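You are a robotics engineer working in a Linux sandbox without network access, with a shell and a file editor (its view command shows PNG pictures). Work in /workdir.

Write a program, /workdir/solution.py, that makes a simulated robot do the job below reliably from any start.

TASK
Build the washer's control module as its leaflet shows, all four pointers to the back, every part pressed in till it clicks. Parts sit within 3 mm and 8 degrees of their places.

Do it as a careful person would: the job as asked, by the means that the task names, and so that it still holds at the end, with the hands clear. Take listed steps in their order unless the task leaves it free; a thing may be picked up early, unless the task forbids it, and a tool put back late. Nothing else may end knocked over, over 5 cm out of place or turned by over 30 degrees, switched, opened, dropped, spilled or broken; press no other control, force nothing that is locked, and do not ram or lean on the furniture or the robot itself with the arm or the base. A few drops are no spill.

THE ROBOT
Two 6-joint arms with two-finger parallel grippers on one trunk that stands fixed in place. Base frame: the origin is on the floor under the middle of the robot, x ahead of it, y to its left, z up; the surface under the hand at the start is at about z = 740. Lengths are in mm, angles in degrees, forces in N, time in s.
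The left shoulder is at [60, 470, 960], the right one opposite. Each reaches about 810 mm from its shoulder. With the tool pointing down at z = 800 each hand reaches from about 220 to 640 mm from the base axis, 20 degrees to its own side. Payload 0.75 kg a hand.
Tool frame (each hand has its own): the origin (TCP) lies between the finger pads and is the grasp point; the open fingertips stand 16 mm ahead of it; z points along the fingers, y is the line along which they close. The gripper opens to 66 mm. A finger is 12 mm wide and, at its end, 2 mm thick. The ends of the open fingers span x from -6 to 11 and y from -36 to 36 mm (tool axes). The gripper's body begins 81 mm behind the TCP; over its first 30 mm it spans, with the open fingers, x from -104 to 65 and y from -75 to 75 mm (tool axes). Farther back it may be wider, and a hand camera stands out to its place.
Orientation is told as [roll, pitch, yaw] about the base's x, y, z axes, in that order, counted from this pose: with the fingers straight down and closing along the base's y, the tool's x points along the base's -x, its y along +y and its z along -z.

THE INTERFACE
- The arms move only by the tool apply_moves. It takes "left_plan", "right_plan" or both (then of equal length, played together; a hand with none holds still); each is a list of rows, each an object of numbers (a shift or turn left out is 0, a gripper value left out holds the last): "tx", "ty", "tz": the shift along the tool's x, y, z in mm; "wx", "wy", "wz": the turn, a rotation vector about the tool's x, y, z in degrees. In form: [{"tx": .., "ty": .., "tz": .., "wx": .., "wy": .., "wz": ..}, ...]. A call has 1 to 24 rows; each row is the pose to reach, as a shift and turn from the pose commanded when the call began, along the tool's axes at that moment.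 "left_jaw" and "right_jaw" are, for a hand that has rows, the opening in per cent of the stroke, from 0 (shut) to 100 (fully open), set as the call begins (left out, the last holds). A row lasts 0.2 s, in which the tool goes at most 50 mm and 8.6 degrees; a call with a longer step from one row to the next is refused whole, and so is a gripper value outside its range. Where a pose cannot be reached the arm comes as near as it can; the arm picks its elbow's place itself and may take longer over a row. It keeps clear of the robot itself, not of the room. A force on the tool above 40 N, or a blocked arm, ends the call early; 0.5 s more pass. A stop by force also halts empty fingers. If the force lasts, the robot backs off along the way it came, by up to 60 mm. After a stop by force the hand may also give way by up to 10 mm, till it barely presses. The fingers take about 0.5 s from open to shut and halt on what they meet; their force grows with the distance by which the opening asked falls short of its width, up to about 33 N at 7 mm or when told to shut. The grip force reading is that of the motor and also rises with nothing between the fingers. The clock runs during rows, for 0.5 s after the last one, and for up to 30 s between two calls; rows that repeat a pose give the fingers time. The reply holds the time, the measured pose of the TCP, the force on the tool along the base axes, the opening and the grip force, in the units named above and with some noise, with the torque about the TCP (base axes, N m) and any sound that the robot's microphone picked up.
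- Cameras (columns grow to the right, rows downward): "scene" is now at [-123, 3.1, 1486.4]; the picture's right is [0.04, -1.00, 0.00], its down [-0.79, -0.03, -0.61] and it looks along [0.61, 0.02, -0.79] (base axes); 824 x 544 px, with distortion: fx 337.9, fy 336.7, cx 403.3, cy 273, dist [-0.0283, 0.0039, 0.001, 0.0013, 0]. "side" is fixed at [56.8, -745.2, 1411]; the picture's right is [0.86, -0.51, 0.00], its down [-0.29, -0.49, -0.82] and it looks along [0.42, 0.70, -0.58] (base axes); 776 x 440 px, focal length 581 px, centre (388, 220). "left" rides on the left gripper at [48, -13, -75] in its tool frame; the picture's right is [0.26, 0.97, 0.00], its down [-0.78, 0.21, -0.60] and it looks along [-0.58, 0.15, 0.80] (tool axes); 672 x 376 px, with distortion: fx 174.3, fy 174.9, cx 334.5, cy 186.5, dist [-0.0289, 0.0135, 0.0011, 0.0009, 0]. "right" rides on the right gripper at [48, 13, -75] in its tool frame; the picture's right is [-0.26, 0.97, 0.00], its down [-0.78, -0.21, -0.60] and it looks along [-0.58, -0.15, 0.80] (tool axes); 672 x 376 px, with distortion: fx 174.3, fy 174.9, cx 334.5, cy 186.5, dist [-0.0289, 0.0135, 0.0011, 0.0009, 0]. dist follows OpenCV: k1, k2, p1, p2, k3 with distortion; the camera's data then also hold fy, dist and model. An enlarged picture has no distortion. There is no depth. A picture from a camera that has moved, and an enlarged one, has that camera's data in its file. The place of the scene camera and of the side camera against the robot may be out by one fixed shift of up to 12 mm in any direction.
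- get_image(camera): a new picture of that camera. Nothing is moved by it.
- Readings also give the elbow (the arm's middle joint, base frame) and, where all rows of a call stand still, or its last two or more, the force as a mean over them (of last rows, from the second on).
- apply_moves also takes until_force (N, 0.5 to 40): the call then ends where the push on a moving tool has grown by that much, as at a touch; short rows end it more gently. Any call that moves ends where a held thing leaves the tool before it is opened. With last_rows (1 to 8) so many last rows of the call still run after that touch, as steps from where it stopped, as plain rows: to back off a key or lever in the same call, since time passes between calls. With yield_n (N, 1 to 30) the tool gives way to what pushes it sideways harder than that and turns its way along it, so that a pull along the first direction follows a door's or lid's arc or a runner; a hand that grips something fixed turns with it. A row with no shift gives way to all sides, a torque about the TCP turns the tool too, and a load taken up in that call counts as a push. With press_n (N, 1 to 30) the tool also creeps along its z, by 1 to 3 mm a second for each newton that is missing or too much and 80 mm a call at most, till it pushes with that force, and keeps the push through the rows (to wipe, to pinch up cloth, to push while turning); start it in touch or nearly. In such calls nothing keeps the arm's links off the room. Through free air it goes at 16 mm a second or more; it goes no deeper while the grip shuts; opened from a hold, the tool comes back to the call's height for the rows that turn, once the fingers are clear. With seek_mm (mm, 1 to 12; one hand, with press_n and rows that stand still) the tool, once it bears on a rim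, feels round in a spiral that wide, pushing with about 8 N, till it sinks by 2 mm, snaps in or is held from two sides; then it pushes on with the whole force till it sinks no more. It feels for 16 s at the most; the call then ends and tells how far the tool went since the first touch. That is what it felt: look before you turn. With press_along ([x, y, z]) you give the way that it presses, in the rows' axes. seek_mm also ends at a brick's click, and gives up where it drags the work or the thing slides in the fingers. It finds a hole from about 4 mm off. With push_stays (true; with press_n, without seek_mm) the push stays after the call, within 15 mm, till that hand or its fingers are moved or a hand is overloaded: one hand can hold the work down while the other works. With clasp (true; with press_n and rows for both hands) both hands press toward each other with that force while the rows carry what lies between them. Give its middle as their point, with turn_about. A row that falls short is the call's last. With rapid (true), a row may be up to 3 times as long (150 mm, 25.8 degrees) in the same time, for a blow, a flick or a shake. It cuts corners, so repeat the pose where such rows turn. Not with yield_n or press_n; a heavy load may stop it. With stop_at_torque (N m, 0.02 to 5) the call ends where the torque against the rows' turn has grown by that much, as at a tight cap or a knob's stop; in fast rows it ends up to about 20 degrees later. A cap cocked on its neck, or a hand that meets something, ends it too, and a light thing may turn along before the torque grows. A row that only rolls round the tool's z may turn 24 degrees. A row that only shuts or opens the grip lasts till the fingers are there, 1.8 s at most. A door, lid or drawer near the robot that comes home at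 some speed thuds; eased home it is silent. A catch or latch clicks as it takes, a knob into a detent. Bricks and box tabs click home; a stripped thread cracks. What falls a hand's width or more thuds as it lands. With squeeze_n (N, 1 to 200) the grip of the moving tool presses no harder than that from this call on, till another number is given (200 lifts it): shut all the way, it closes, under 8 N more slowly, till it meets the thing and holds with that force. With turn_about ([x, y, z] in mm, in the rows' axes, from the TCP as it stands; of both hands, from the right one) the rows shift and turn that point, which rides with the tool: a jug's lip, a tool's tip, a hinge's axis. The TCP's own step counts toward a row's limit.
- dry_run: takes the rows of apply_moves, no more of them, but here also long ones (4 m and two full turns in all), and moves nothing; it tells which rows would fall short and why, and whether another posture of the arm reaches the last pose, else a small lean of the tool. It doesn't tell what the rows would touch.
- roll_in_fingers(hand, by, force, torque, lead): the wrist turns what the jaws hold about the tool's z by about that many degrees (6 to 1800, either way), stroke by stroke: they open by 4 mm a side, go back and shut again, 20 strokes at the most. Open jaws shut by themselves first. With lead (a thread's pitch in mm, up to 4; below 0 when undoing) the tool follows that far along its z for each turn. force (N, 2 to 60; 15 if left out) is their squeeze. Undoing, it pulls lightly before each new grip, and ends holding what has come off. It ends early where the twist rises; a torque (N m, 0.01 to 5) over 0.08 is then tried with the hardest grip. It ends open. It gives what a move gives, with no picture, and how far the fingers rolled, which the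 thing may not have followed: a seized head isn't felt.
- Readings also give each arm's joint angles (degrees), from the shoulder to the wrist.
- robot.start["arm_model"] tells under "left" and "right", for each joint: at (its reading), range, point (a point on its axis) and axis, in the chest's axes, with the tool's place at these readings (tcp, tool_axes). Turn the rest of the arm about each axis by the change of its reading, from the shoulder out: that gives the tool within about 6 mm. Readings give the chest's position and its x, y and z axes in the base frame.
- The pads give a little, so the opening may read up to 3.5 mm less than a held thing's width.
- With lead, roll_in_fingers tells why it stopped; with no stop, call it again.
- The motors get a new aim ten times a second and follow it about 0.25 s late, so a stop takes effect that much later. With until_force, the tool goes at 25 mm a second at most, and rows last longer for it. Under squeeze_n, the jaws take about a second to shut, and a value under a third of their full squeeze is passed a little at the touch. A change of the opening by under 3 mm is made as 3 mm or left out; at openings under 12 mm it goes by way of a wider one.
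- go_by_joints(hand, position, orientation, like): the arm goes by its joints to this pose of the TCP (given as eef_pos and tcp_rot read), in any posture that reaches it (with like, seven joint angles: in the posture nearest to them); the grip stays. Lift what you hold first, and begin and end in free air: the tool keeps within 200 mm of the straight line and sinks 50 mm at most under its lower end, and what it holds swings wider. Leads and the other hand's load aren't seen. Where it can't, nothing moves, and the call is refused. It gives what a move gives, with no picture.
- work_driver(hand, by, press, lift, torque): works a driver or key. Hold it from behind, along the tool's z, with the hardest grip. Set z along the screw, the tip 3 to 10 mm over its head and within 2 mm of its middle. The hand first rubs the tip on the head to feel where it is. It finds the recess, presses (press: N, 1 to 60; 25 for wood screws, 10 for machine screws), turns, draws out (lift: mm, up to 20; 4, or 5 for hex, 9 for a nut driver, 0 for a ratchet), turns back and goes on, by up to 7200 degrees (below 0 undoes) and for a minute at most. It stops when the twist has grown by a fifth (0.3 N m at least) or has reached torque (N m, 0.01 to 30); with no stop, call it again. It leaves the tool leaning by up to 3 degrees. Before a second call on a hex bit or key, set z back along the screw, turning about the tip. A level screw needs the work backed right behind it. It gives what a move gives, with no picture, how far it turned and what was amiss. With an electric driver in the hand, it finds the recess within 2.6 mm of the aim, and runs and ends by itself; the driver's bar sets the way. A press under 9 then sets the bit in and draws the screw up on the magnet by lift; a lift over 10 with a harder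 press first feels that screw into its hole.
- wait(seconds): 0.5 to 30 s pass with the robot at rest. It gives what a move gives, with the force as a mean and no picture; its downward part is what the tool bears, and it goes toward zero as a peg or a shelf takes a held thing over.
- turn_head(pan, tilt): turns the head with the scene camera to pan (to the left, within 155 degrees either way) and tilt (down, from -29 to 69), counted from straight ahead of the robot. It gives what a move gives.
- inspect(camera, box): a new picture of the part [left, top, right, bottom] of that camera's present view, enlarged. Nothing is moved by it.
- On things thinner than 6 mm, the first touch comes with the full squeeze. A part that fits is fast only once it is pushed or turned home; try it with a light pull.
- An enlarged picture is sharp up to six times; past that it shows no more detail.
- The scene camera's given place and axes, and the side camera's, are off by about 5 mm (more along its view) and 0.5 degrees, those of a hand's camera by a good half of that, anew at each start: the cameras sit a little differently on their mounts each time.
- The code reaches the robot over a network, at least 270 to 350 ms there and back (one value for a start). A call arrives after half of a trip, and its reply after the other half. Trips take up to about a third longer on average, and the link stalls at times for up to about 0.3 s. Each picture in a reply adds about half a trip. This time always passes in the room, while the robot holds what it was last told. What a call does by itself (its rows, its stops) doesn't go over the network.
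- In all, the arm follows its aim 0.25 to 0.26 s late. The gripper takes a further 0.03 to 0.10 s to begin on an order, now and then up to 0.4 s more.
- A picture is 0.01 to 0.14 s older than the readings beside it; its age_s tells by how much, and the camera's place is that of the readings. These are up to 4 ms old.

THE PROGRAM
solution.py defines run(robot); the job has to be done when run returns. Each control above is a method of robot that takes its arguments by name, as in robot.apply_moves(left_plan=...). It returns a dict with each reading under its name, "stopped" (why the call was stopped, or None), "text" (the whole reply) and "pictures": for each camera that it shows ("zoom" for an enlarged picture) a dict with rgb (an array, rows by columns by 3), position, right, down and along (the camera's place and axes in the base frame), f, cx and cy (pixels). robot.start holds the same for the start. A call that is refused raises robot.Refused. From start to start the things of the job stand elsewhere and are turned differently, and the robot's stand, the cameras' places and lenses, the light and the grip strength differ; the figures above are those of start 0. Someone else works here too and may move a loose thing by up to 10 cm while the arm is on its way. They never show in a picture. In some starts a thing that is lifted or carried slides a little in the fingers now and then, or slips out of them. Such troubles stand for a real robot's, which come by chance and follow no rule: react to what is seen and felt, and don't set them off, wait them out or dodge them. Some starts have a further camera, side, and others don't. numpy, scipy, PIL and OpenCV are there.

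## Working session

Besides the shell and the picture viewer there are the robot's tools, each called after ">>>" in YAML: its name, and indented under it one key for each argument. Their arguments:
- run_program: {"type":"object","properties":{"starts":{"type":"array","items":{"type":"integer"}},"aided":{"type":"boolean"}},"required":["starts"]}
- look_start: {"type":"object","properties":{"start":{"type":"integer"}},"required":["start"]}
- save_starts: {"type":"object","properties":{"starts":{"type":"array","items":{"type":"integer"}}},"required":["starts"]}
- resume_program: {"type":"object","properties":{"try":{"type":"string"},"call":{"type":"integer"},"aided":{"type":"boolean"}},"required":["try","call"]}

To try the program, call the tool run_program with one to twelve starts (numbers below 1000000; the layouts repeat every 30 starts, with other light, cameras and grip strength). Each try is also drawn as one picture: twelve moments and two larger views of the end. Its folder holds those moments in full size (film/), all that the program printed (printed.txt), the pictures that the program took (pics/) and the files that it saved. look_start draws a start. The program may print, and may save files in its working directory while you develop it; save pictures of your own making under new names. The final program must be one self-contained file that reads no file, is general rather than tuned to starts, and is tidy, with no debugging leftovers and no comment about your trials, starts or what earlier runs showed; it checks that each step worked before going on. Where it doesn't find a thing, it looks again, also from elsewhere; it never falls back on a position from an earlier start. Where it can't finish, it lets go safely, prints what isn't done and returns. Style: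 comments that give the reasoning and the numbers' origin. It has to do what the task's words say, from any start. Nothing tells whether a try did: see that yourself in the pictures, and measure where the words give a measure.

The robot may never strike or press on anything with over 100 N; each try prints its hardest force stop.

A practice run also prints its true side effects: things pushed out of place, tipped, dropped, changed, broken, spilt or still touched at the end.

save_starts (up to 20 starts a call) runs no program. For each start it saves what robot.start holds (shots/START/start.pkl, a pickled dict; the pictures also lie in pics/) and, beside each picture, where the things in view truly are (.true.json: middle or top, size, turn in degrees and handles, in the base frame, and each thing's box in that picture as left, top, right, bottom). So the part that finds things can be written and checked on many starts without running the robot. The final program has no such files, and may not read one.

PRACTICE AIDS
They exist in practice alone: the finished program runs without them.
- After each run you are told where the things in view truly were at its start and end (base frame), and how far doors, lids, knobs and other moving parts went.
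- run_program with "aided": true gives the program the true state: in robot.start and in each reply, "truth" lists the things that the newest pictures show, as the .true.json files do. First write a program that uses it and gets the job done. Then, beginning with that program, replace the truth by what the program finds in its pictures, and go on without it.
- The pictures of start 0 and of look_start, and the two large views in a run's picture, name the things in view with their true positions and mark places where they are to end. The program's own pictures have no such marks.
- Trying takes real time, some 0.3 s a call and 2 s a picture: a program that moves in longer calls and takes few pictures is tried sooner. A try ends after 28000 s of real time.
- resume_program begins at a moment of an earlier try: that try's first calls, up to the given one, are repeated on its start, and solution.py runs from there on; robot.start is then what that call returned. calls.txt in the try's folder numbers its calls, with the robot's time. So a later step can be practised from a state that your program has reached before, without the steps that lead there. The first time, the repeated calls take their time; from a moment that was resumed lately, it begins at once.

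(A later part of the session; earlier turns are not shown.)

```bash
cd /workdir && cat src/a_geo.py src/b_shape.py src/c_models.py
```

```text
import itertools

import cv2
import numpy as np
from scipy.optimize import least_squares
from scipy.spatial import ConvexHull
from scipy.spatial.transform import Rotation

# ---------------------------------------------------------------------------------------------
# Poses. All are 4 x 4 matrices, in mm; angles are in degrees unless a name says otherwise.
# ---------------------------------------------------------------------------------------------

EX, EY, EZ = np.eye(3)
TOOL_DOWN = np.diag([-1.0, 1.0, -1.0])  # the tool's axes at roll, pitch and yaw 0


def unit(v):
    v = np.asarray(v, float)
    return v / np.maximum(np.linalg.norm(v, axis=-1, keepdims=True), 1e-12)


def rot(vector):
    """The rotation matrix of a rotation vector."""
    return cv2.Rodrigues(np.radians(np.asarray(vector, float)))[0]


def turn_of(matrix):
    """The rotation vector of a rotation matrix or pose."""
    return np.degrees(Rotation.from_matrix(matrix[:3, :3]).as_rotvec())


def pose(rotation=None, place=(0, 0, 0)):
    T = np.eye(4)
    if rotation is not None:
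        T[:3, :3] = rotation
    T[:3, 3] = place
    return T


def shift(x, y=0.0, z=0.0):
    return pose(None, x if np.ndim(x) else (x, y, z))


def spin(angle):
    return pose(rot(EZ * angle))


def inverse(T):
    return pose(T[:3, :3].T, -T[:3, :3].T @ T[:3, 3])


def apply(T, points):
    return np.asarray(points, float) @ T[:3, :3].T + T[:3, 3]


def nudge(six):
    """The pose of a small motion: three shifts, then a rotation vector."""
    return pose(rot(six[3:]), six[:3])


def motion_of(T):
    return np.r_[T[:3, 3], turn_of(T)]


def angle_between(a, b):
    return np.degrees(np.arccos(np.clip(unit(a) @ unit(b), -1, 1)))


def heading(v):
    return np.degrees(np.arctan2(v[1], v[0]))


def wrap(angle):
    return (angle + 180.0) % 360.0 - 180.0


def distance(A, B):
    """How far apart two poses are: mm and degrees."""
    return np.linalg.norm(A[:3, 3] - B[:3, 3]), np.linalg.norm(turn_of(inverse(A) @ B))


# ---------------------------------------------------------------------------------------------
# Shapes: sets of convex solids, with the edges that show in a picture.
# ---------------------------------------------------------------------------------------------

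class Shape:
    """Solids hide edges and keep the hand out; edges are what is fitted to pictures."""

    def __init__(self):
        self.solids = []  # (corners, planes, colour)
        self.rows = []    # per edge: both ends, both faces' normals, rounding, smooth, weight
        self._edges = None

    def line(self, a, b, first, second=None, radius=0.0, smooth=False, weight=1.0):
        second = first if second is None else second
        self.rows.append(np.r_[a, b, first, second, radius, smooth, weight])

    def outline(self, points, first=EZ, weight=1.0):
        """A closed line that is drawn on, or cut into, a face."""
        for a, b in zip(points, np.roll(points, -1, 0)):
            self.line(a, b, first, weight=weight)

    def solid(self, corners, colour):
        planes = np.unique(np.round(ConvexHull(corners).equations, 4), axis=0)
        self.solids.append((np.asarray(corners, float), planes, colour))

    def box(self, x, y, low, high, length, width, colour, radius=0.0, weight=1.0):
        """A box around (x, y). A rounded one is an inner box with the radius laid around it."""
        middle = np.array([x, y, (low + high) / 2])
        half = np.array([length, width, high - low]) / 2
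        signs = np.array(list(itertools.product((-1, 1), repeat=3)))
        self.solid(middle + signs * half, colour)
        axes = np.eye(3)
        for k in range(3 if weight else 0):
            along, one, other = axes[k], axes[k - 1], axes[k - 2]
            for a, b in itertools.product((-1, 1), repeat=2):
                centre = middle + (a * one + b * other) * (half - radius)
                reach = along * (half - radius)
                self.line(centre - reach, centre + reach, a * one, b * other, radius, False, weight)

    def cone(self, x, y, low, high, foot, top, colour, sides=20, rims=(1.0, 1.0), weight=1.0):
        """An upright cylinder or cone; rims are the weights of its lower and upper circle."""
        angles = np.arange(sides) * 2 * np.pi / sides
        ring = np.c_[np.cos(angles), np.sin(angles), np.zeros(sides)]
        below, above = ring * foot + (x, y, low), ring * top + (x, y, high)
        self.solid(np.r_[below, above], colour)
        faces = unit(unit(ring + np.roll(ring, -1, 0)) * (high - low) + EZ * (foot - top))
        for k in range(sides):
            self.line(below[k - 1], below[k], faces[k - 1], -EZ, weight=weight * rims[0])
            self.line(above[k - 1], above[k], faces[k - 1], EZ, weight=weight * rims[1])
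            self.line(below[k], above[k], faces[k - 1], faces[k], smooth=True, weight=weight)

    def add(self, other, T, weight=1.0):
        R = T[:3, :3]
        for corners, planes, colour in other.solids:
            normals = planes[:, :3] @ R.T
            self.solids.append((apply(T, corners),
                                np.c_[normals, planes[:, 3] - normals @ T[:3, 3]], colour))
        if weight and other.rows:
            e = other.edges
            self.rows += list(np.c_[apply(T, e[:, 0:3]), apply(T, e[:, 3:6]), e[:, 6:9] @ R.T,
                                    e[:, 9:12] @ R.T, e[:, 12:14], e[:, 14] * weight])
        return self

    @property
    def edges(self):
        if self._edges is None or len(self._edges) != len(self.rows):
            self._edges = np.array(self.rows).reshape(-1, 15)
        return self._edges

    @property
    def corners(self):
        return np.vstack([solid[0] for solid in self.solids])

    def hides(self, points, eye, margin=-0.12):
        """Which points a solid hides from the eye; a margin grows or shrinks the solids."""
        hidden = np.zeros(len(points), bool)
        rays = eye - points
        for _, planes, _ in self.solids:
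            outside = points @ planes[:, :3].T + planes[:, 3] - margin
            rate = rays @ planes[:, :3].T
            cross = -outside / np.where(np.abs(rate) < 1e-9, 1e-9, rate)
            enter = np.where(rate < 0, cross, 0).max(1).clip(0)
            leave = np.where(rate >= 0, cross, 1).min(1).clip(None, 1)
            hidden |= enter < leave
        return hidden


def rectangle(x, y, z, length, width):
    return np.array([(x + a * length / 2, y + b * width / 2, z)
                     for a, b in ((-1, -1), (1, -1), (1, 1), (-1, 1))])


def circle(x, y, z, radius, sides=12):
    angles = np.arange(sides) * 2 * np.pi / sides
    return np.c_[x + radius * np.cos(angles), y + radius * np.sin(angles), np.full(sides, z)]


# ---------------------------------------------------------------------------------------------
# The things of the job. Their sizes were measured in close pictures; where they are is found anew
# in each run. Every thing has X to the back, Y to the left and Z up when it is built in.
# ---------------------------------------------------------------------------------------------

class Kind:
    """A kind of loose part. Its origin is the middle of the face that comes to rest on its seat."""

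    def __init__(self, name, colour, size, pins=0.0, pitch=0.0, blade=4.5, radius=0.8):
        self.name, self.colour, self.pins, self.pitch = name, colour, pins, pitch
        self.size, self.height = np.array(size, float), float(size[2])  # of what the fingers take
        self.foot = 0.0  # the fingers stay above this
        self.round = not pins
        self.shape = shape = Shape()
        if self.round:
            r = size[0] / 2
            shape.cone(0, 0, 0, self.height - 1.2, r, r - 0.2, colour, 32, (0.3, 0.5))
            shape.cone(0, 0, self.height - 1.2, self.height, r - 0.2, r - 1.3, colour, 32, (0, 1))
            self.pointer = (0.06 * r + 0.1, 0.89 * r)
            shape.box(np.mean(self.pointer), 0, self.height, self.height + 0.3,
                      np.ptp(self.pointer), 2.2, "red")
        elif name == "clip":
            self.foot = 3.0
            shape.box(0, 0, 0, self.foot, 26, 14, colour, 0.6)
            shape.box(0, 0, self.foot - 1, self.height, size[0], size[1], colour, 0.6)
        else:
            shape.box(0, 0, 0, self.height, size[0], size[1], colour, radius)
        for y in (-pitch / 2, pitch / 2) if pins else ():
            tip = rectangle(0, y, -pins, blade / 2, 0.5)
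            shape.box(0, y, 2 - pins, 0, blade, 1.2, "brass", weight=0.5)
            shape.solid(np.r_[rectangle(0, y, 2 - pins, blade, 1.2), tip], "brass")
            shape.outline(tip, -EZ, 0.5)
        self.middle = np.array([0, 0, self.height / 2])


KINDS = {kind.name: kind for kind in (
    Kind("clip", "cream", (12, 11, 17), 7, 7),
    Kind("black relay", "black", (16, 20, 20), 8, 10, 5.5),
    Kind("blue relay", "blue", (16, 20, 20), 8, 10, 5.5),
    Kind("jumper", "red", (12, 15, 15), 7, 7),
    Kind("fuse", "orange", (10, 15, 17), 7, 7),
    Kind("display", "black", (20, 28, 13), 8, 12, 5.5),
    Kind("green key", "green", (13, 18, 11), 7, 7, radius=1.8),
    Kind("yellow key", "yellow", (13, 18, 11), 7, 7, radius=1.8),
    Kind("blue key", "blue", (13, 18, 11), 7, 7, radius=1.8),
    Kind("dial", "white", (38, 38, 18.5)),
    Kind("knob", "white", (21, 21, 18.5)))}

BOARD_THICKNESS = 1.7
RIB_TOP = 14.0  # the housing's origin is on the mat, a board's in the middle of its upper face
BOARD_PLACES = {"main board": shift(37, 0, RIB_TOP + BOARD_THICKNESS),
                "knob board": shift(-37, 0, RIB_TOP + BOARD_THICKNESS)}

# The leaflet's steps 3 to 7: the part, what carries its socket, and its seat on that.
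STEPS = (
    (("clip", "housing", (0, 62, 16.1)), ("clip", "housing", (0, -62, 16.1))),
    (("blue relay", "main board", (6, 30, 10.5)), ("blue relay", "main board", (6, -30, 10.5)),
     ("black relay", "main board", (6, 58, 10.5)), ("black relay", "main board", (6, -58, 10.5))),
    (("jumper", "main board", (-14, 78, 10.5)), ("fuse", "main board", (14, -78, 10.5))),
    (("green key", "knob board", (-14, -16, 9.5)), ("yellow key", "knob board", (-14, -44, 9.5)),
     ("blue key", "knob board", (-14, -72, 9.5)), ("display", "knob board", (2, 16, 10.5))),
    (("knob", "knob board", (13, -44, 6)), ("knob", "knob board", (13, -16, 6)),
     ("knob", "knob board", (13, -72, 6)), ("dial", "knob board", (2, 56, 6))))
SOCKET_WIDTHS = {"relay": 20, "display": 21, "key": 14.1, "jumper": 15, "fuse": 15, "clip": 15}


def add_sockets(shape, carrier, floor):
    for name, on, (x, y, top) in itertools.chain(*STEPS):
        kind = KINDS[name]
        if on == carrier and kind.round:
            shape.box(x, y, 0, 6, 13, 13, "grey", 0.3)
            shape.cone(x, y, 6, 19.1, 3, 3, "grey", 12, (0.5, 0.5))
            shape.cone(x, y, 19.1, 20.3, 3, 1.9, "grey", 12, (0, 1))
        elif on == carrier:
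            width = SOCKET_WIDTHS[name.split()[-1]]
            shape.box(x, y, floor, top, width, width, kind.colour)
            for side in (-0.5, 0.5):
                shape.outline(rectangle(x, y + side * kind.pitch, top, width * 0.12 + 4.7, 1.7),
                              weight=0.4)


def housing_shape():
    shape, length, width, floor, rim, wall = Shape(), 144.2, 196.2, 6.2, 11.1, 3.1
    shape.box(0, 0, 0, floor, length - 1, width - 1, "white", weight=0)
    for side in (-1, 1):
        shape.box(side * (length - wall) / 2, 0, 0, rim, wall, width, "white", weight=0)
        shape.box(0, side * (width - wall) / 2, 0, rim, length, wall, "white", weight=0)
        shape.box(side * 37, 92, floor, rim, 32, 5.9, "white")  # the boards' colour marks
        for y in (-62, 0, 62):
            shape.box(side * 37, y, floor, RIB_TOP, 48, 6, "white")
    for z, inset, face, weight in ((rim, 0, EZ, 1), (3.4, 0, -EZ, 0.3),
                                   (rim, 2 * wall, EZ, 1), (floor, 2 * wall, -EZ, 0.5)):
        ring = rectangle(0, 0, z, length - inset, width - inset)
        for k, outward in enumerate((-EY, EX, EY, -EX)):
            shape.line(ring[k], ring[(k + 1) % 4], -outward if inset else outward, face,
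                       weight=weight)
    for x, y in ((54, 80), (20, -80), (-54, 80), (-38, -84)):  # the posts for the boards' holes
        shape.cone(x, y, floor, RIB_TOP, 4.5, 4.5, "white", 16, (0.3, 1))
        shape.cone(x, y, RIB_TOP, 19.8, 2.25, 2.25, "white", 10, (0, 0))
        shape.cone(x, y, 19.8, 22.6, 2.25, 0.3, "white", 10, (0, 0))
    add_sockets(shape, "housing", floor)
    return shape


def board_shape(name):
    shape, main = Shape(), name == "main board"
    shape.box(0, 0, -BOARD_THICKNESS, 0, 54, 176, "cream" if main else "green")
    for x, y in ((17, 80), (-17, -80)) if main else ((-17, 80), (-1, -84)):
        shape.outline(circle(x, y, 0, 2.6))
    add_sockets(shape, name, 0)
    if main:  # the transformer with its coil, and two capacitors
        shape.box(0, 0, 0, 22, 26, 22, "black", 0.4)
        shape.box(0, 0, 2.7, 19, 30.4, 12.3, "yellow", 1.5)
        for y in (-40, 40):
            shape.cone(-20.8, y, 0, 9.8, 4, 4, "black", 12)
    return shape


# The tray's origin is on its mat, in the middle between the rails, where the housing lies.
MAT_BACK, MAT_FRONT, MAT_SIDE, MAT_HEIGHT = 99.0, -217.0, 356.0, 11.0
NESTS = [(-58.8, y) for y in (315, 260, 205, 150)] \
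    + [(-114.0, side * y) for side in (1, -1) for y in (315, 260, 205, 150)]
NEST_TOP = 9.7
STAND_PLACES = {"main board": shift(36, 230, 10 + BOARD_THICKNESS),
                "knob board": shift(36, -230, 10 + BOARD_THICKNESS), "housing": shift(0.9)}


def nest_shape(length, width, top):
    shape = Shape()
    shape.box(0, 0, 0, top, length, width, "wood")
    shape.outline(rectangle(0, 0, top, length - 8.2, width - 8.2))
    return shape


def tray_shape():
    shape, x, length = Shape(), (MAT_BACK + MAT_FRONT) / 2, MAT_BACK - MAT_FRONT
    shape.box(x, 0, -MAT_HEIGHT, 0, length + 4, 2 * MAT_SIDE + 4, "mat", weight=0)
    shape.outline(rectangle(x, 0, 0, length + 0.3, 2 * MAT_SIDE - 0.6))
    for side in (-1, 1):
        shape.box(x, side * 364.1, -5, 19.8, length + 3, 12.8, "wood", 1.0)
        for y in (175, 285):
            shape.box(36, side * y, 0, 10, 60, 7.8, "wood")
    for x, y in NESTS:  # they differ by a millimetre or two, so their edges count for less
        shape.add(nest_shape(14.2, 20, 9.3), shift(x, y), 0.3)
    return shape


HOUSING, TRAY = housing_shape(), tray_shape()
BOARDS = {name: board_shape(name) for name in BOARD_PLACES}

TIP = np.array([3.0, 0.0, 15.5])  # the middle between the fingers' ends, in the tool's axes
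TIP_WIDTH = 10.0


def finger_section(back, opening):
    """The corners of the finger on the +y side, so far back from its end."""
    x = (TIP[0] - TIP_WIDTH / 2 - 0.458 * back, TIP[0] + TIP_WIDTH / 2 + 0.25 * back)
    y = (opening / 2 + 0.08 * back, opening / 2 + 1.3 + 0.49 * back)
    return np.array([(x[i], y[j], TIP[2] - back) for i, j in ((0, 0), (1, 0), (1, 1), (0, 1))])


def fingers_shape(opening):
    shape = Shape()
    near, far, root = (finger_section(back, opening) for back in (0, 60, 0))
    root = far * (1, 1, 0) + (0, 0, -80)
    for side in (-1, 1):
        for a, b in ((near, far), (far, root)):
            shape.solid(np.r_[a, b] * (1, side, 1), "black")
    return shape


# The boxes of the gripper's body: the fingers' rail, the hand camera, the block opposite to it.
HAND_BOXES = (((-38, -77, -102), (30, 77, -78)), ((44, -26, -91), (62, 26, -73)),
              ((-120, -24, -142), (-70, 24, -98)))


def hand_points(opening):
    """Points on the fingers and the gripper's body, closest together near the fingertips."""
    points = []
    for back in (0, 1.5, 3, 5, 7, 9, 11.5, 14, 17, 20, 24, 28, 33, 39, 46, 53, 60):
        section = finger_section(back, opening)
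        for a, b in zip(section, np.roll(section, -1, 0)):
            count = int(np.linalg.norm(b - a) / (2.5 + 0.1 * back)) + 1
            points.append(a + np.arange(count)[:, None] / count * (b - a))
    points = np.vstack(points)
    points = [points, points * (1, -1, 1)]
    for low, high in HAND_BOXES:
        xs, ys = (np.linspace(low[k], high[k], int((high[k] - low[k]) / 14) + 2) for k in (0, 1))
        points.append([(x, y, high[2]) for x in xs[[0, -1]] for y in ys])
        points.append([(x, y, z) for x in xs for y in ys[[0, -1]] for z in (low[2], high[2])])
    return np.vstack(points)
```

```bash
cd /workdir && cat src/d_view.py src/e_arm.py
```

```text
# ---------------------------------------------------------------------------------------------
# Pictures, and fitting shapes to them by their edges.
# ---------------------------------------------------------------------------------------------

class View:
    """A picture without distortion. T is the camera's pose: x right, y down, z along."""

    def __init__(self, picture):
        self.rgb = np.ascontiguousarray(picture["rgb"])
        self.f, self.centre = float(picture["f"]), np.array([picture["cx"], picture["cy"]], float)
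        axes = np.c_[picture["right"], picture["down"], picture["along"]]
        self.T = pose(Rotation.from_matrix(axes).as_matrix(), picture["position"])
        self.height, self.width = self.rgb.shape[:2]
        if picture.get("dist") is not None:
            K = np.array([[self.f, 0, self.centre[0]],
                          [0, picture.get("fy", self.f), self.centre[1]], [0, 0, 1]])
            plain = K.copy()
            plain[1, 1] = self.f
            self.rgb = cv2.undistort(self.rgb, K, np.asarray(picture["dist"], float), None, plain)
        self.image = cv2.GaussianBlur(self.rgb.astype(np.float32), (0, 0), 0.8)

    def pixels(self, points):
        """Where points, given in the camera's axes, lie in the picture."""
        return points[..., :2] / np.maximum(points[..., 2:], 1.0) * self.f + self.centre

    def project(self, points):
        return self.pixels(apply(inverse(self.T), points))

    def inside(self, uv, border=0):
        return ((uv[..., 0] >= border) & (uv[..., 0] < self.width - 1 - border)
                & (uv[..., 1] >= border) & (uv[..., 1] < self.height - 1 - border))

    def rays(self, uv):
        flat = (np.asarray(uv, float) - self.centre) / self.f
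        return unit(np.concatenate([flat, np.ones_like(flat[..., :1])], -1)) @ self.T[:3, :3].T

    def on_level(self, uv, z):
        rays = self.rays(uv)
        return self.T[:3, 3] + rays * ((z - self.T[2, 3]) / rays[..., 2:])

    def colours(self, uv):
        uv = uv.astype(np.float32).reshape(len(uv), -1, 2)
        return cv2.remap(self.image, uv[..., 0], uv[..., 1], cv2.INTER_LINEAR,
                         borderMode=cv2.BORDER_REPLICATE)


def edge_points(edges, index, along, eye):
    """Points on edges, moved out over the rounding: to the outline, or to the crease's middle."""
    e = edges[index]
    points = e[:, 0:3] + along[:, None] * (e[:, 3:6] - e[:, 0:3])
    way = unit(e[:, 3:6] - e[:, 0:3])
    sight = eye - points
    middle = unit(e[:, 6:9] + e[:, 9:12])
    across = unit(np.cross(way, sight))
    across *= np.where((across * middle).sum(1) < 0, -1, 1)[:, None]
    outline = ((e[:, 6:9] * sight).sum(1) > 0) != ((e[:, 9:12] * sight).sum(1) > 0)
    return points + e[:, 12:13] * np.where(outline[:, None], across, middle), way, outline


class Samples:
    """Points along those edges of a shape at pose T that a view shows.

    Covers are (shape, pose, margin) of other things that may stand in the way."""

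    def __init__(self, view, shape, T, covers=(), spacing=5.0, limit=900):
        edges = shape.edges
        to_camera = inverse(view.T) @ T
        self.eye = eye = inverse(to_camera)[:3, 3]
        sight = unit(eye - (edges[:, 0:3] + edges[:, 3:6]) / 2)
        first, second = (edges[:, 6:9] * sight).sum(1), (edges[:, 9:12] * sight).sum(1)
        shown = np.where(edges[:, 13] > 0, (first > 0) != (second > 0), (first > 0) | (second > 0))
        ends = apply(to_camera, edges[:, :6].reshape(-1, 2, 3))
        shown &= (edges[:, 14] > 0) & (ends[..., 2].max(1) > 20)
        ends[..., 2] = ends[..., 2].clip(20)
        length = np.linalg.norm(np.diff(view.pixels(ends), axis=1)[:, 0], axis=1)
        count = np.where(shown, np.round(length / spacing + 0.2), 0).clip(0, 300).astype(int)
        index = np.repeat(np.arange(len(edges)), count)
        along = (np.arange(len(index)) - np.repeat(np.cumsum(count) - count, count) + 0.5)
        along = along / count[index]
        points, way, outline = edge_points(edges, index, along, eye)
        seen = apply(to_camera, points)
        keep = np.flatnonzero(view.inside(view.pixels(seen), 4) & (seen[:, 2] > 20))
        keep = keep[::1 + len(keep) // (2 * limit)]
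        keep = keep[~shape.hides(points[keep] + 0.3 * unit(eye - points[keep])
                                 + edges[index[keep], 12:13] * unit(eye - points[keep]) * 2, eye)]
        for other, where, margin in covers:
            into = inverse(where) @ T
            keep = keep[~other.hides(apply(into, points[keep]), apply(into, eye), margin)]
        self.index, self.along, self.outline = index[keep], along[keep], outline[keep]
        self.points, self.way, self.weight = points[keep], way[keep], edges[self.index, 14]

    def place(self, view, T, points=None):
        """The samples' pixels and the unit normals of their edges there."""
        to_camera = inverse(view.T) @ T
        points = self.points if points is None else points
        uv = view.pixels(apply(to_camera, points))
        tangent = unit(view.pixels(apply(to_camera, points + 0.1 * self.way)) - uv)
        return uv, np.c_[-tangent[:, 1], tangent[:, 0]]

    def slopes(self, view, T, normals):
        """How the samples move along their normals per mm and per degree of the shape's motion."""
        to_camera = inverse(view.T) @ T
        p = apply(to_camera, self.points)
        push = np.c_[normals, -(normals * p[:, :2]).sum(1) / p[:, 2]] * (view.f / p[:, 2:])
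        push = push @ to_camera[:3, :3]
        return np.c_[push, np.cross(self.points, push) * np.pi / 180]


class Profiles:
    """The colour steps that cross each sample's normal within a reach in pixels."""

    def __init__(self, view, uv, normals, reach):
        steps = np.arange(-reach - 2, reach + 3, dtype=float)
        line = uv[:, None] + steps[:, None] * normals[:, None]
        aside = np.c_[normals[:, 1], -normals[:, 0]][:, None]
        colour = sum(view.colours(line + k * aside) for k in (-2, 0, 2)) / 3
        step = np.linalg.norm(colour[:, 2:] - colour[:, :-2], axis=2) / 2
        before, here, after = step[:, :-2], step[:, 1:-1], step[:, 2:]
        peak = (here > before) & (here >= after) & view.inside(line[:, 2:-2], 1)
        bend = np.minimum(before - 2 * here + after, -1e-6)
        self.offset = steps[2:-2] + np.clip((before - after) / (2 * bend), -0.5, 0.5)
        # A step counts against the light where it lies, so that dark things have edges too.
        contrast = here / (1.5 + 0.02 * colour[:, 2:-2].mean(2))
        self.strength = np.where(peak, contrast ** 2 / (1 + contrast ** 2), 0) \
            * (1 + 0.15 * np.log1p(contrast))

    def nearest(self, moved, width):
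        """For each sample, the offset and the worth of the best step near where it now lies."""
        worth = self.strength * np.exp(-0.5 * ((self.offset - moved[:, None]) / width) ** 2)
        best = worth.argmax(1)
        rows = np.arange(len(best))
        return self.offset[rows, best], worth[rows, best]


def draw(view, shape, T, covers=(), image=None, colour=(0, 255, 255)):  # DEV
    image = view.rgb[..., ::-1].copy() if image is None else image  # DEV
    s = Samples(view, shape, T, covers, 4.0, 4000)  # DEV
    for u, v in s.place(view, T)[0]:  # DEV
        cv2.circle(image, (int(round(u * 8)), int(round(v * 8))), 5, colour, -1, cv2.LINE_AA, 3)  # DEV
    return image  # DEV


def direction_maps(view, blur):
    """Eight maps of how strongly the picture has an edge of each direction at each place."""
    dx = cv2.Sobel(view.image, cv2.CV_32F, 1, 0) / 8
    dy = cv2.Sobel(view.image, cv2.CV_32F, 0, 1) / 8
    xx, yy, xy = (dx * dx).sum(2), (dy * dy).sum(2), (dx * dy).sum(2)
    contrast = (xx + yy) / (2.0 + 0.03 * view.image.mean(2)) ** 2
    strength = contrast / (1 + contrast)
    angle = 0.5 * np.arctan2(2 * xy, xx - yy)
    spread = np.ones((2 * int(blur) + 1,) * 2, np.uint8)
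    maps = [strength * np.cos(angle - k * np.pi / 8) ** 8 for k in range(8)]
    maps = np.array([cv2.GaussianBlur(cv2.dilate(m.astype(np.float32), spread), (0, 0), blur)
                     for m in maps])
    return maps - 0.7 * maps.mean(0)  # clutter has edges of all directions, and earns little


def slide(view, shape, guesses, reach, covers=(), stride=3):
    """Slides the edges of each guessed pose over the picture. Returns (score, pose), best first."""
    maps = direction_maps(view, stride * 0.7)
    reach = int(reach // stride * stride)
    maps = np.pad(maps, ((0, 0), (reach, reach), (reach, reach)))
    found = []
    for T in guesses:
        samples = Samples(view, shape, T, covers, 7.0, 250)
        if len(samples.points) < 12:
            continue
        uv, normals = samples.place(view, T)
        kinds = np.round(np.arctan2(normals[:, 1], normals[:, 0]) / (np.pi / 8)).astype(int) % 8
        total = sum(w * maps[k, v:v + 2 * reach + 1:stride, u:u + 2 * reach + 1:stride]
                    for (u, v), k, w in zip(np.round(uv).astype(int), kinds, samples.weight))
        row, column = np.unravel_index(total.argmax(), total.shape)
        before, after = view.rays([uv.mean(0), uv.mean(0) + np.array([column, row]) * stride - reach])
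        swing = rot(np.degrees(np.cross(before, after)))  # a slide is a turn about the camera
        eye = view.T[:3, 3]
        found.append((total.max() / samples.weight.sum(), pose(swing, eye - swing @ eye) @ T))
    return sorted(found, key=lambda item: -item[0])


def fit(views, shape, T, spread, covers=(), widths=(8, 5, 3, 2, 1.5), prior=None):
    """Moves a shape until its edges lie on the pictures' edges.

    spread is the doubt in the prior pose (T, if none is given): six standard deviations along and
    about the shape's own axes, or their covariance. Returns the pose, the share of the edges that
    the pictures bear out, and the covariance that is left."""
    prior = T if prior is None else prior
    spread = np.asarray(spread, float)
    trust = np.diag(spread ** -2.0) if spread.ndim == 1 else np.linalg.inv(spread)
    share, normal = 0.0, trust
    for width in widths:
        parts = []
        for view in views:
            samples = Samples(view, shape, T, covers)
            if len(samples.points) >= 5:
                uv, normals = samples.place(view, T)
                parts.append((samples.slopes(view, T, normals), samples.weight,
                              Profiles(view, uv, normals, int(3 * width) + 1)))
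        if not parts:
            return T, 0.0, np.linalg.inv(trust)
        slopes = np.vstack([part[0] for part in parts])
        weight = np.concatenate([part[1] for part in parts])
        off, step = motion_of(inverse(prior) @ T), np.zeros(6)
        for _ in range(5):
            matches = [profiles.nearest(rows @ step, width) for rows, _, profiles in parts]
            offset, worth = (np.concatenate(column) for column in zip(*matches))
            miss = offset - slopes @ step
            # Neighbouring samples err together: about five count as one measurement.
            w = weight * worth / (1 + (miss / (0.6 * width)) ** 2) / (5 * (0.5 * width) ** 2)
            normal = trust + slopes.T @ (slopes * w[:, None])
            step = np.linalg.solve(normal, slopes.T @ (w * offset) - trust @ off)
        T = T @ nudge(step)
        share = (weight * worth.clip(0, 1)).sum() / weight.sum()
    return T, share, np.linalg.inv(normal)


# ---------------------------------------------------------------------------------------------
# The arms: kinematics, what their readings are out by, and moves that allow for their friction.
# ---------------------------------------------------------------------------------------------

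class Trouble(Exception):
    """A step did not go as planned; the job looks again and goes on from what it sees."""


# Link lengths and joint ranges as robot.start["arm_model"] gives them, less a margin of 6 degrees.
UPPER_ARM, ELBOW_OFFSET, FOREARM, HAND = 300.0, 59.55, 300.0, 200.0
JOINT_LOW = np.array([-169, -98, 8, -169, -99, -169.0])
JOINT_HIGH = np.array([169, 64, 172, 169, 120, 169.0])
LINK_TO_TOOL = np.array([[0, 0, 1.0], [0, 1, 0], [-1, 0, 0]])
ROW_STEP, ROW_TURN = 46.0, 8.0  # a little under what one row may do


def about(axis, angles):
    """Rotation matrices about the x, y or z axis, for an array of angles."""
    c, s = np.cos(np.radians(angles)), np.sin(np.radians(angles))
    R = np.zeros(np.shape(angles) + (3, 3))
    i, j = (axis + 1) % 3, (axis + 2) % 3
    R[..., axis, axis], R[..., i, i], R[..., j, j], R[..., j, i], R[..., i, j] = 1, c, c, s, -s
    return R


def between(A, B, count):
    """Poses on the straight way from A to B, B included."""
    way = turn_of(inverse(A) @ B)
    return [pose(A[:3, :3] @ rot(way * k / count), A[:3, 3] + (B[:3, 3] - A[:3, 3]) * k / count)
            for k in range(1, count + 1)]


def rows_needed(A, B, step=ROW_STEP, turn=ROW_TURN):
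    length, angle = distance(A, B)
    return int(max(length / step, angle / turn)) + 1


class Arm:
    """One arm. Joint angles and poses are the true ones unless they are called read or aimed."""

    def __init__(self, robot, name):
        self.robot, self.name, self.side = robot, name, (1 if name == "right" else -1)
        model = robot.start["arm_model"][name]
        self.shoulder = np.array(robot.start["chest position"]).round() + model["point"][1]
        self.offsets = np.zeros(6)  # true less read joint angles
        self.base = np.eye(4)       # the arm's true stand against its given one
        self.mount = np.eye(4)      # the camera's true place against its given one, in tool axes
        self.picture = robot.start["pictures"][name]
        self.take(robot.start)
        self.camera = inverse(self.given_pose(self.read)) @ View(self.picture).T
        self.aim = self.given_pose(self.read)
        self.jaw = 100.0
        # Aim less reading of each joint after it has turned backward and forward: its friction,
        # and for the shoulder and the elbow the arm's weight. Learnt further on the way.
        self.lag = np.array([[-0.15, -2.45, -0.7, -0.15, -0.2, -0.2],
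                             [0.15, -0.3, 0.15, 0.15, 0.2, 0.2]])

    # Kinematics

    def forward(self, q):
        return self.base @ self.given_pose(q)

    def joints(self, T):
        return self.given_joints(inverse(self.base) @ T)

    def given_pose(self, q):
        """The tool's pose as the robot reckons it."""
        q, s = np.asarray(q, float), self.side
        R = about(2, s * q[0]) @ about(1, q[1])
        place = self.shoulder + R @ (ELBOW_OFFSET, 0, UPPER_ARM)
        R = R @ about(1, q[2] - 90)
        place = place + R[:, 0] * FOREARM
        R = R @ about(0, s * q[3]) @ about(1, q[4]) @ about(0, s * q[5])
        return pose(R @ LINK_TO_TOOL, place + R[:, 0] * HAND)

    def given_joints(self, T):
        """The joint angles of one pose or many, elbow up and wrist bent down; NaN out of reach."""
        wrist = T[..., :3, 3] - HAND * T[..., :3, 2] - self.shoulder
        waist = np.degrees(np.arctan2(wrist[..., 1], wrist[..., 0]))
        upper, skew = np.hypot(UPPER_ARM, ELBOW_OFFSET), np.degrees(np.arctan2(ELBOW_OFFSET,
                                                                              UPPER_ARM))
        cosine = ((wrist ** 2).sum(-1) - upper ** 2 - FOREARM ** 2) / (2 * upper * FOREARM)
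        bend = np.arccos(np.where(np.abs(cosine) < 1, cosine, np.nan))
        lean = np.degrees(np.arctan2(np.hypot(wrist[..., 0], wrist[..., 1]), wrist[..., 2])
                          - np.arctan2(FOREARM * np.sin(bend), upper + FOREARM * np.cos(bend)))
        forearm = about(2, waist) @ about(1, lean + np.degrees(bend) - 90)
        M = np.swapaxes(forearm, -1, -2) @ T[..., :3, :3] @ LINK_TO_TOOL.T
        return np.stack([self.side * waist, lean - skew, np.degrees(bend) + skew,
                         self.side * np.degrees(np.arctan2(M[..., 1, 0], -M[..., 2, 0])),
                         np.degrees(np.arccos(M[..., 0, 0].clip(-1, 1))),
                         self.side * np.degrees(np.arctan2(M[..., 0, 1], M[..., 0, 2]))], -1)

    def strain(self, T):
        """0 for an easy pose, more toward a straight elbow or wrist, infinite out of reach."""
        q = self.joints(T)
        read = q - self.offsets
        with np.errstate(invalid="ignore"):
            fits = ((read > JOINT_LOW) & (read < JOINT_HIGH)).all(-1)
            fits &= (q[..., 2] > 29) & (q[..., 4] > 12) & (np.abs(q[..., 3]) < 115)
        cost = ((48 - q[..., 2]).clip(0) / 14) ** 2 + ((30 - q[..., 4]).clip(0) / 14) ** 2 \
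            + ((np.abs(q[..., 3]) - 70).clip(0) / 35) ** 2
        return np.where(fits, cost, np.inf)

    def jacobian(self, q):
        """The TCP's shift (mm) and turn (degrees) in base axes for a degree of each joint."""
        T = self.forward(q)
        moved = [self.forward(q + 0.01 * step) for step in np.eye(6)]
        return 100 * np.array([np.r_[M[:3, 3] - T[:3, 3], turn_of(M @ inverse(T))]
                               for M in moved]).T

    # Readings

    def take(self, reply):
        self.reply = reply
        turn = Rotation.from_euler("xyz", reply[self.name + "_tcp_rot"], degrees=True).as_matrix()
        self.read = self.given_joints(pose(turn @ TOOL_DOWN, reply[self.name + "_eef_pos"]))
        if np.isnan(self.read).any():
            self.read = np.delete(reply[self.name + "_joint angles"], 2)
        self.opening = reply[self.name + "_opening"]
        self.force = np.array(reply[self.name + "_contact_force"], float)

    @property
    def q(self):
        return self.read + self.offsets

    @property
    def T(self):
        return self.forward(self.q)

    def look(self, point, size):
        """An enlarged picture that spans size mm, top to bottom, around a point."""
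        eye = self.T @ self.mount @ self.camera
        view = View(self.robot.inspect(camera=self.name, box=zoom_box(
            self.picture, apply(inverse(eye), point), size))["pictures"]["zoom"])
        self.read = view.read = self.given_joints(view.T @ inverse(self.camera))  # the arm creeps
        view.tool = self.T
        view.T = view.tool @ self.mount @ self.camera
        view.covers = [(fingers_shape(self.opening), view.tool, 1.5)]
        return view

    # Moves

    def play(self, aims, jaw=None, **options):
        """Sends aimed poses as rows, in as few calls as may be. Returns what was heard."""
        rows, last = [], self.aim
        for aim in aims:
            rows += between(last, aim, rows_needed(last, aim))
            last = aim
        heard = ""
        while rows:
            back = inverse(self.aim)
            count = next((k for k, row in enumerate(rows[:24]) if
                          k and np.linalg.norm(turn_of(back @ row)) > 160), min(len(rows), 24))
            plan = {self.name + "_plan": [
                dict(zip(("tx", "ty", "tz", "wx", "wy", "wz"), motion_of(back @ row).tolist()))
                for row in rows[:count]]}
            if jaw is not None:
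                self.jaw = plan[self.name + "_jaw"] = float(np.clip(jaw, 0, 100))
            self.take(self.robot.apply_moves(**plan, **options))
            heard += self.reply["text"]
            self.aim, rows = rows[count - 1], rows[count:]
            if self.reply["stopped"]:
                self.aim = self.given_pose(self.read + self.lag.mean(0))
                raise Trouble(f"the {self.name} arm was stopped: {self.reply['stopped']}")
        return heard

    def aims_for(self, path):
        """Aims that make the joints pass through a list of angles in spite of their lag."""
        aims, last = [], self.q
        middle, play = self.lag.mean(0), (self.lag[1] - self.lag[0]) / 2
        for q in path:
            lag = middle + play * np.clip((q - last) / 0.06, -1, 1)
            if not aims:  # take up the slack first, so that all joints start together
                aims.append(self.given_pose(last - self.offsets + lag))
            aims.append(self.given_pose(q - self.offsets + lag))
            last = q
        if np.isnan(aims).any():
            raise Trouble(f"the {self.name} arm's way leads out of its reach")
        return aims

    def follow(self, path, jaw=None, **options):
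        """Goes through a list of joint angles, and learns from where the arm comes to rest."""
        last_step = path[-1] - (path[-2] if len(path) > 1 else self.q)
        aims = self.aims_for(path)
        heard = self.play(aims + aims[-1:], jaw, **options)
        miss = (path[-1] - self.q).clip(-0.5, 0.5)
        for way, turned in enumerate((last_step < -0.4, last_step > 0.4)):
            self.lag[way] += 0.12 * miss * turned
        return heard

    def line(self, T, step=40.0):
        """The joint angles along the straight way to a pose."""
        here = self.T
        return list(self.joints(np.array(between(here, T, rows_needed(here, T, step, 7.0)))))

    def glide(self, T, step=40.0, jaw=None):
        return self.follow(self.line(T, step), jaw)

    def settle(self, T, point=TIP, tolerance=(0.7, 0.7, 0.9), tries=6):
        """Corrects until a point that rides with the tool is where the pose T has it.

        Each move errs by some tenths of a millimetre, so this may take a few."""
        extra = np.zeros(6)
        for attempt in range(tries + 1):
            miss = apply(T, point) - apply(self.T, point)
            close = np.linalg.norm(miss / tolerance) < 1 and distance(T, self.T)[1] < 1.0
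            if close or attempt == tries:
                return close
            # Keep the small turn that the tool has: then fewer joints have to reverse.
            turned = self.T if distance(T, self.T)[1] < 0.6 else T
            goal = self.joints(shift(apply(T, point) - apply(turned, point)) @ turned)
            self.play(self.aims_for([goal + extra])[1:] * 2)
            extra = 0.5 * extra + 0.5 * (goal - self.q).clip(-0.4, 0.4)

    def travel(self, T, height, jaw=None, step=40.0):
        """Goes up until the fingertips are at a height, over to a pose, and down to it."""
        def lifted(P):
            return shift(0, 0, max(height - apply(P, TIP)[2], 0)) @ P
        here, start, end = self.T, lifted(self.T), lifted(T)
        path = self.line(start) if distance(here, start)[0] > 1 else []
        first, last = self.joints(start), self.joints(end)
        if np.isnan(first + last).any():
            raise Trouble(f"the {self.name} arm cannot rise far enough")
        # Between the two, the joints turn evenly and the hand is raised where that makes it dip.
        count = max(rows_needed(start, end, 38.0, 7.0), int(np.abs(last - first).max() / 9) + 1)
        for k in range(1, count + 1):
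            q = first + (last - first) * k / count
            raised = self.joints(lifted(self.forward(q)))
            path.append(raised if np.abs(raised - q).max() < 30 else q)
        if distance(end, T)[0] > 1:
            path += list(self.joints(np.array(between(end, T, rows_needed(end, T, step)))))
        return self.follow(path, jaw)

    def jump(self, T):
        """Goes to a pose in free air by the robot's own means, which makes the aim known again."""
        angles = Rotation.from_matrix(T[:3, :3] @ TOOL_DOWN).as_euler("xyz", degrees=True)
        self.take(self.robot.go_by_joints(hand=self.name, position=T[:3, 3].tolist(),
                                          orientation=angles.tolist(),
                                          like=np.insert(self.given_joints(T), 2, 0).tolist()))
        self.aim = T

    def grip(self, opening, rows=3, **options):
        """Sets the opening in mm. The joints rest in the middle of their play meanwhile."""
        rest = self.given_pose(self.read + self.lag.mean(0))
        return self.play([rest] * rows, opening / 0.66, **options)


def zoom_box(picture, point, size):
    """The box in a camera's plain picture that spans size mm around a point in its axes."""
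    height, width = picture["rgb"].shape[:2]
    flat = point[:2] / max(point[2], 1.0)
    k1, k2 = picture["dist"][:2] if picture.get("dist") is not None else (0, 0)
    square = min(flat @ flat, 4.0)
    centre = flat * (1 + k1 * square + k2 * square ** 2) * picture["f"] \
        + (picture["cx"], picture["cy"])
    span = size * picture["f"] * np.linalg.norm(point) / max(point[2], 1.0) ** 2
    half = np.array([width, height]) / 2 * np.clip(span / height, 1 / 6, 0.9)
    centre = np.clip(centre, half, np.array([width, height]) - half)
    return np.r_[centre - half, centre + half].round().astype(int).tolist()
```

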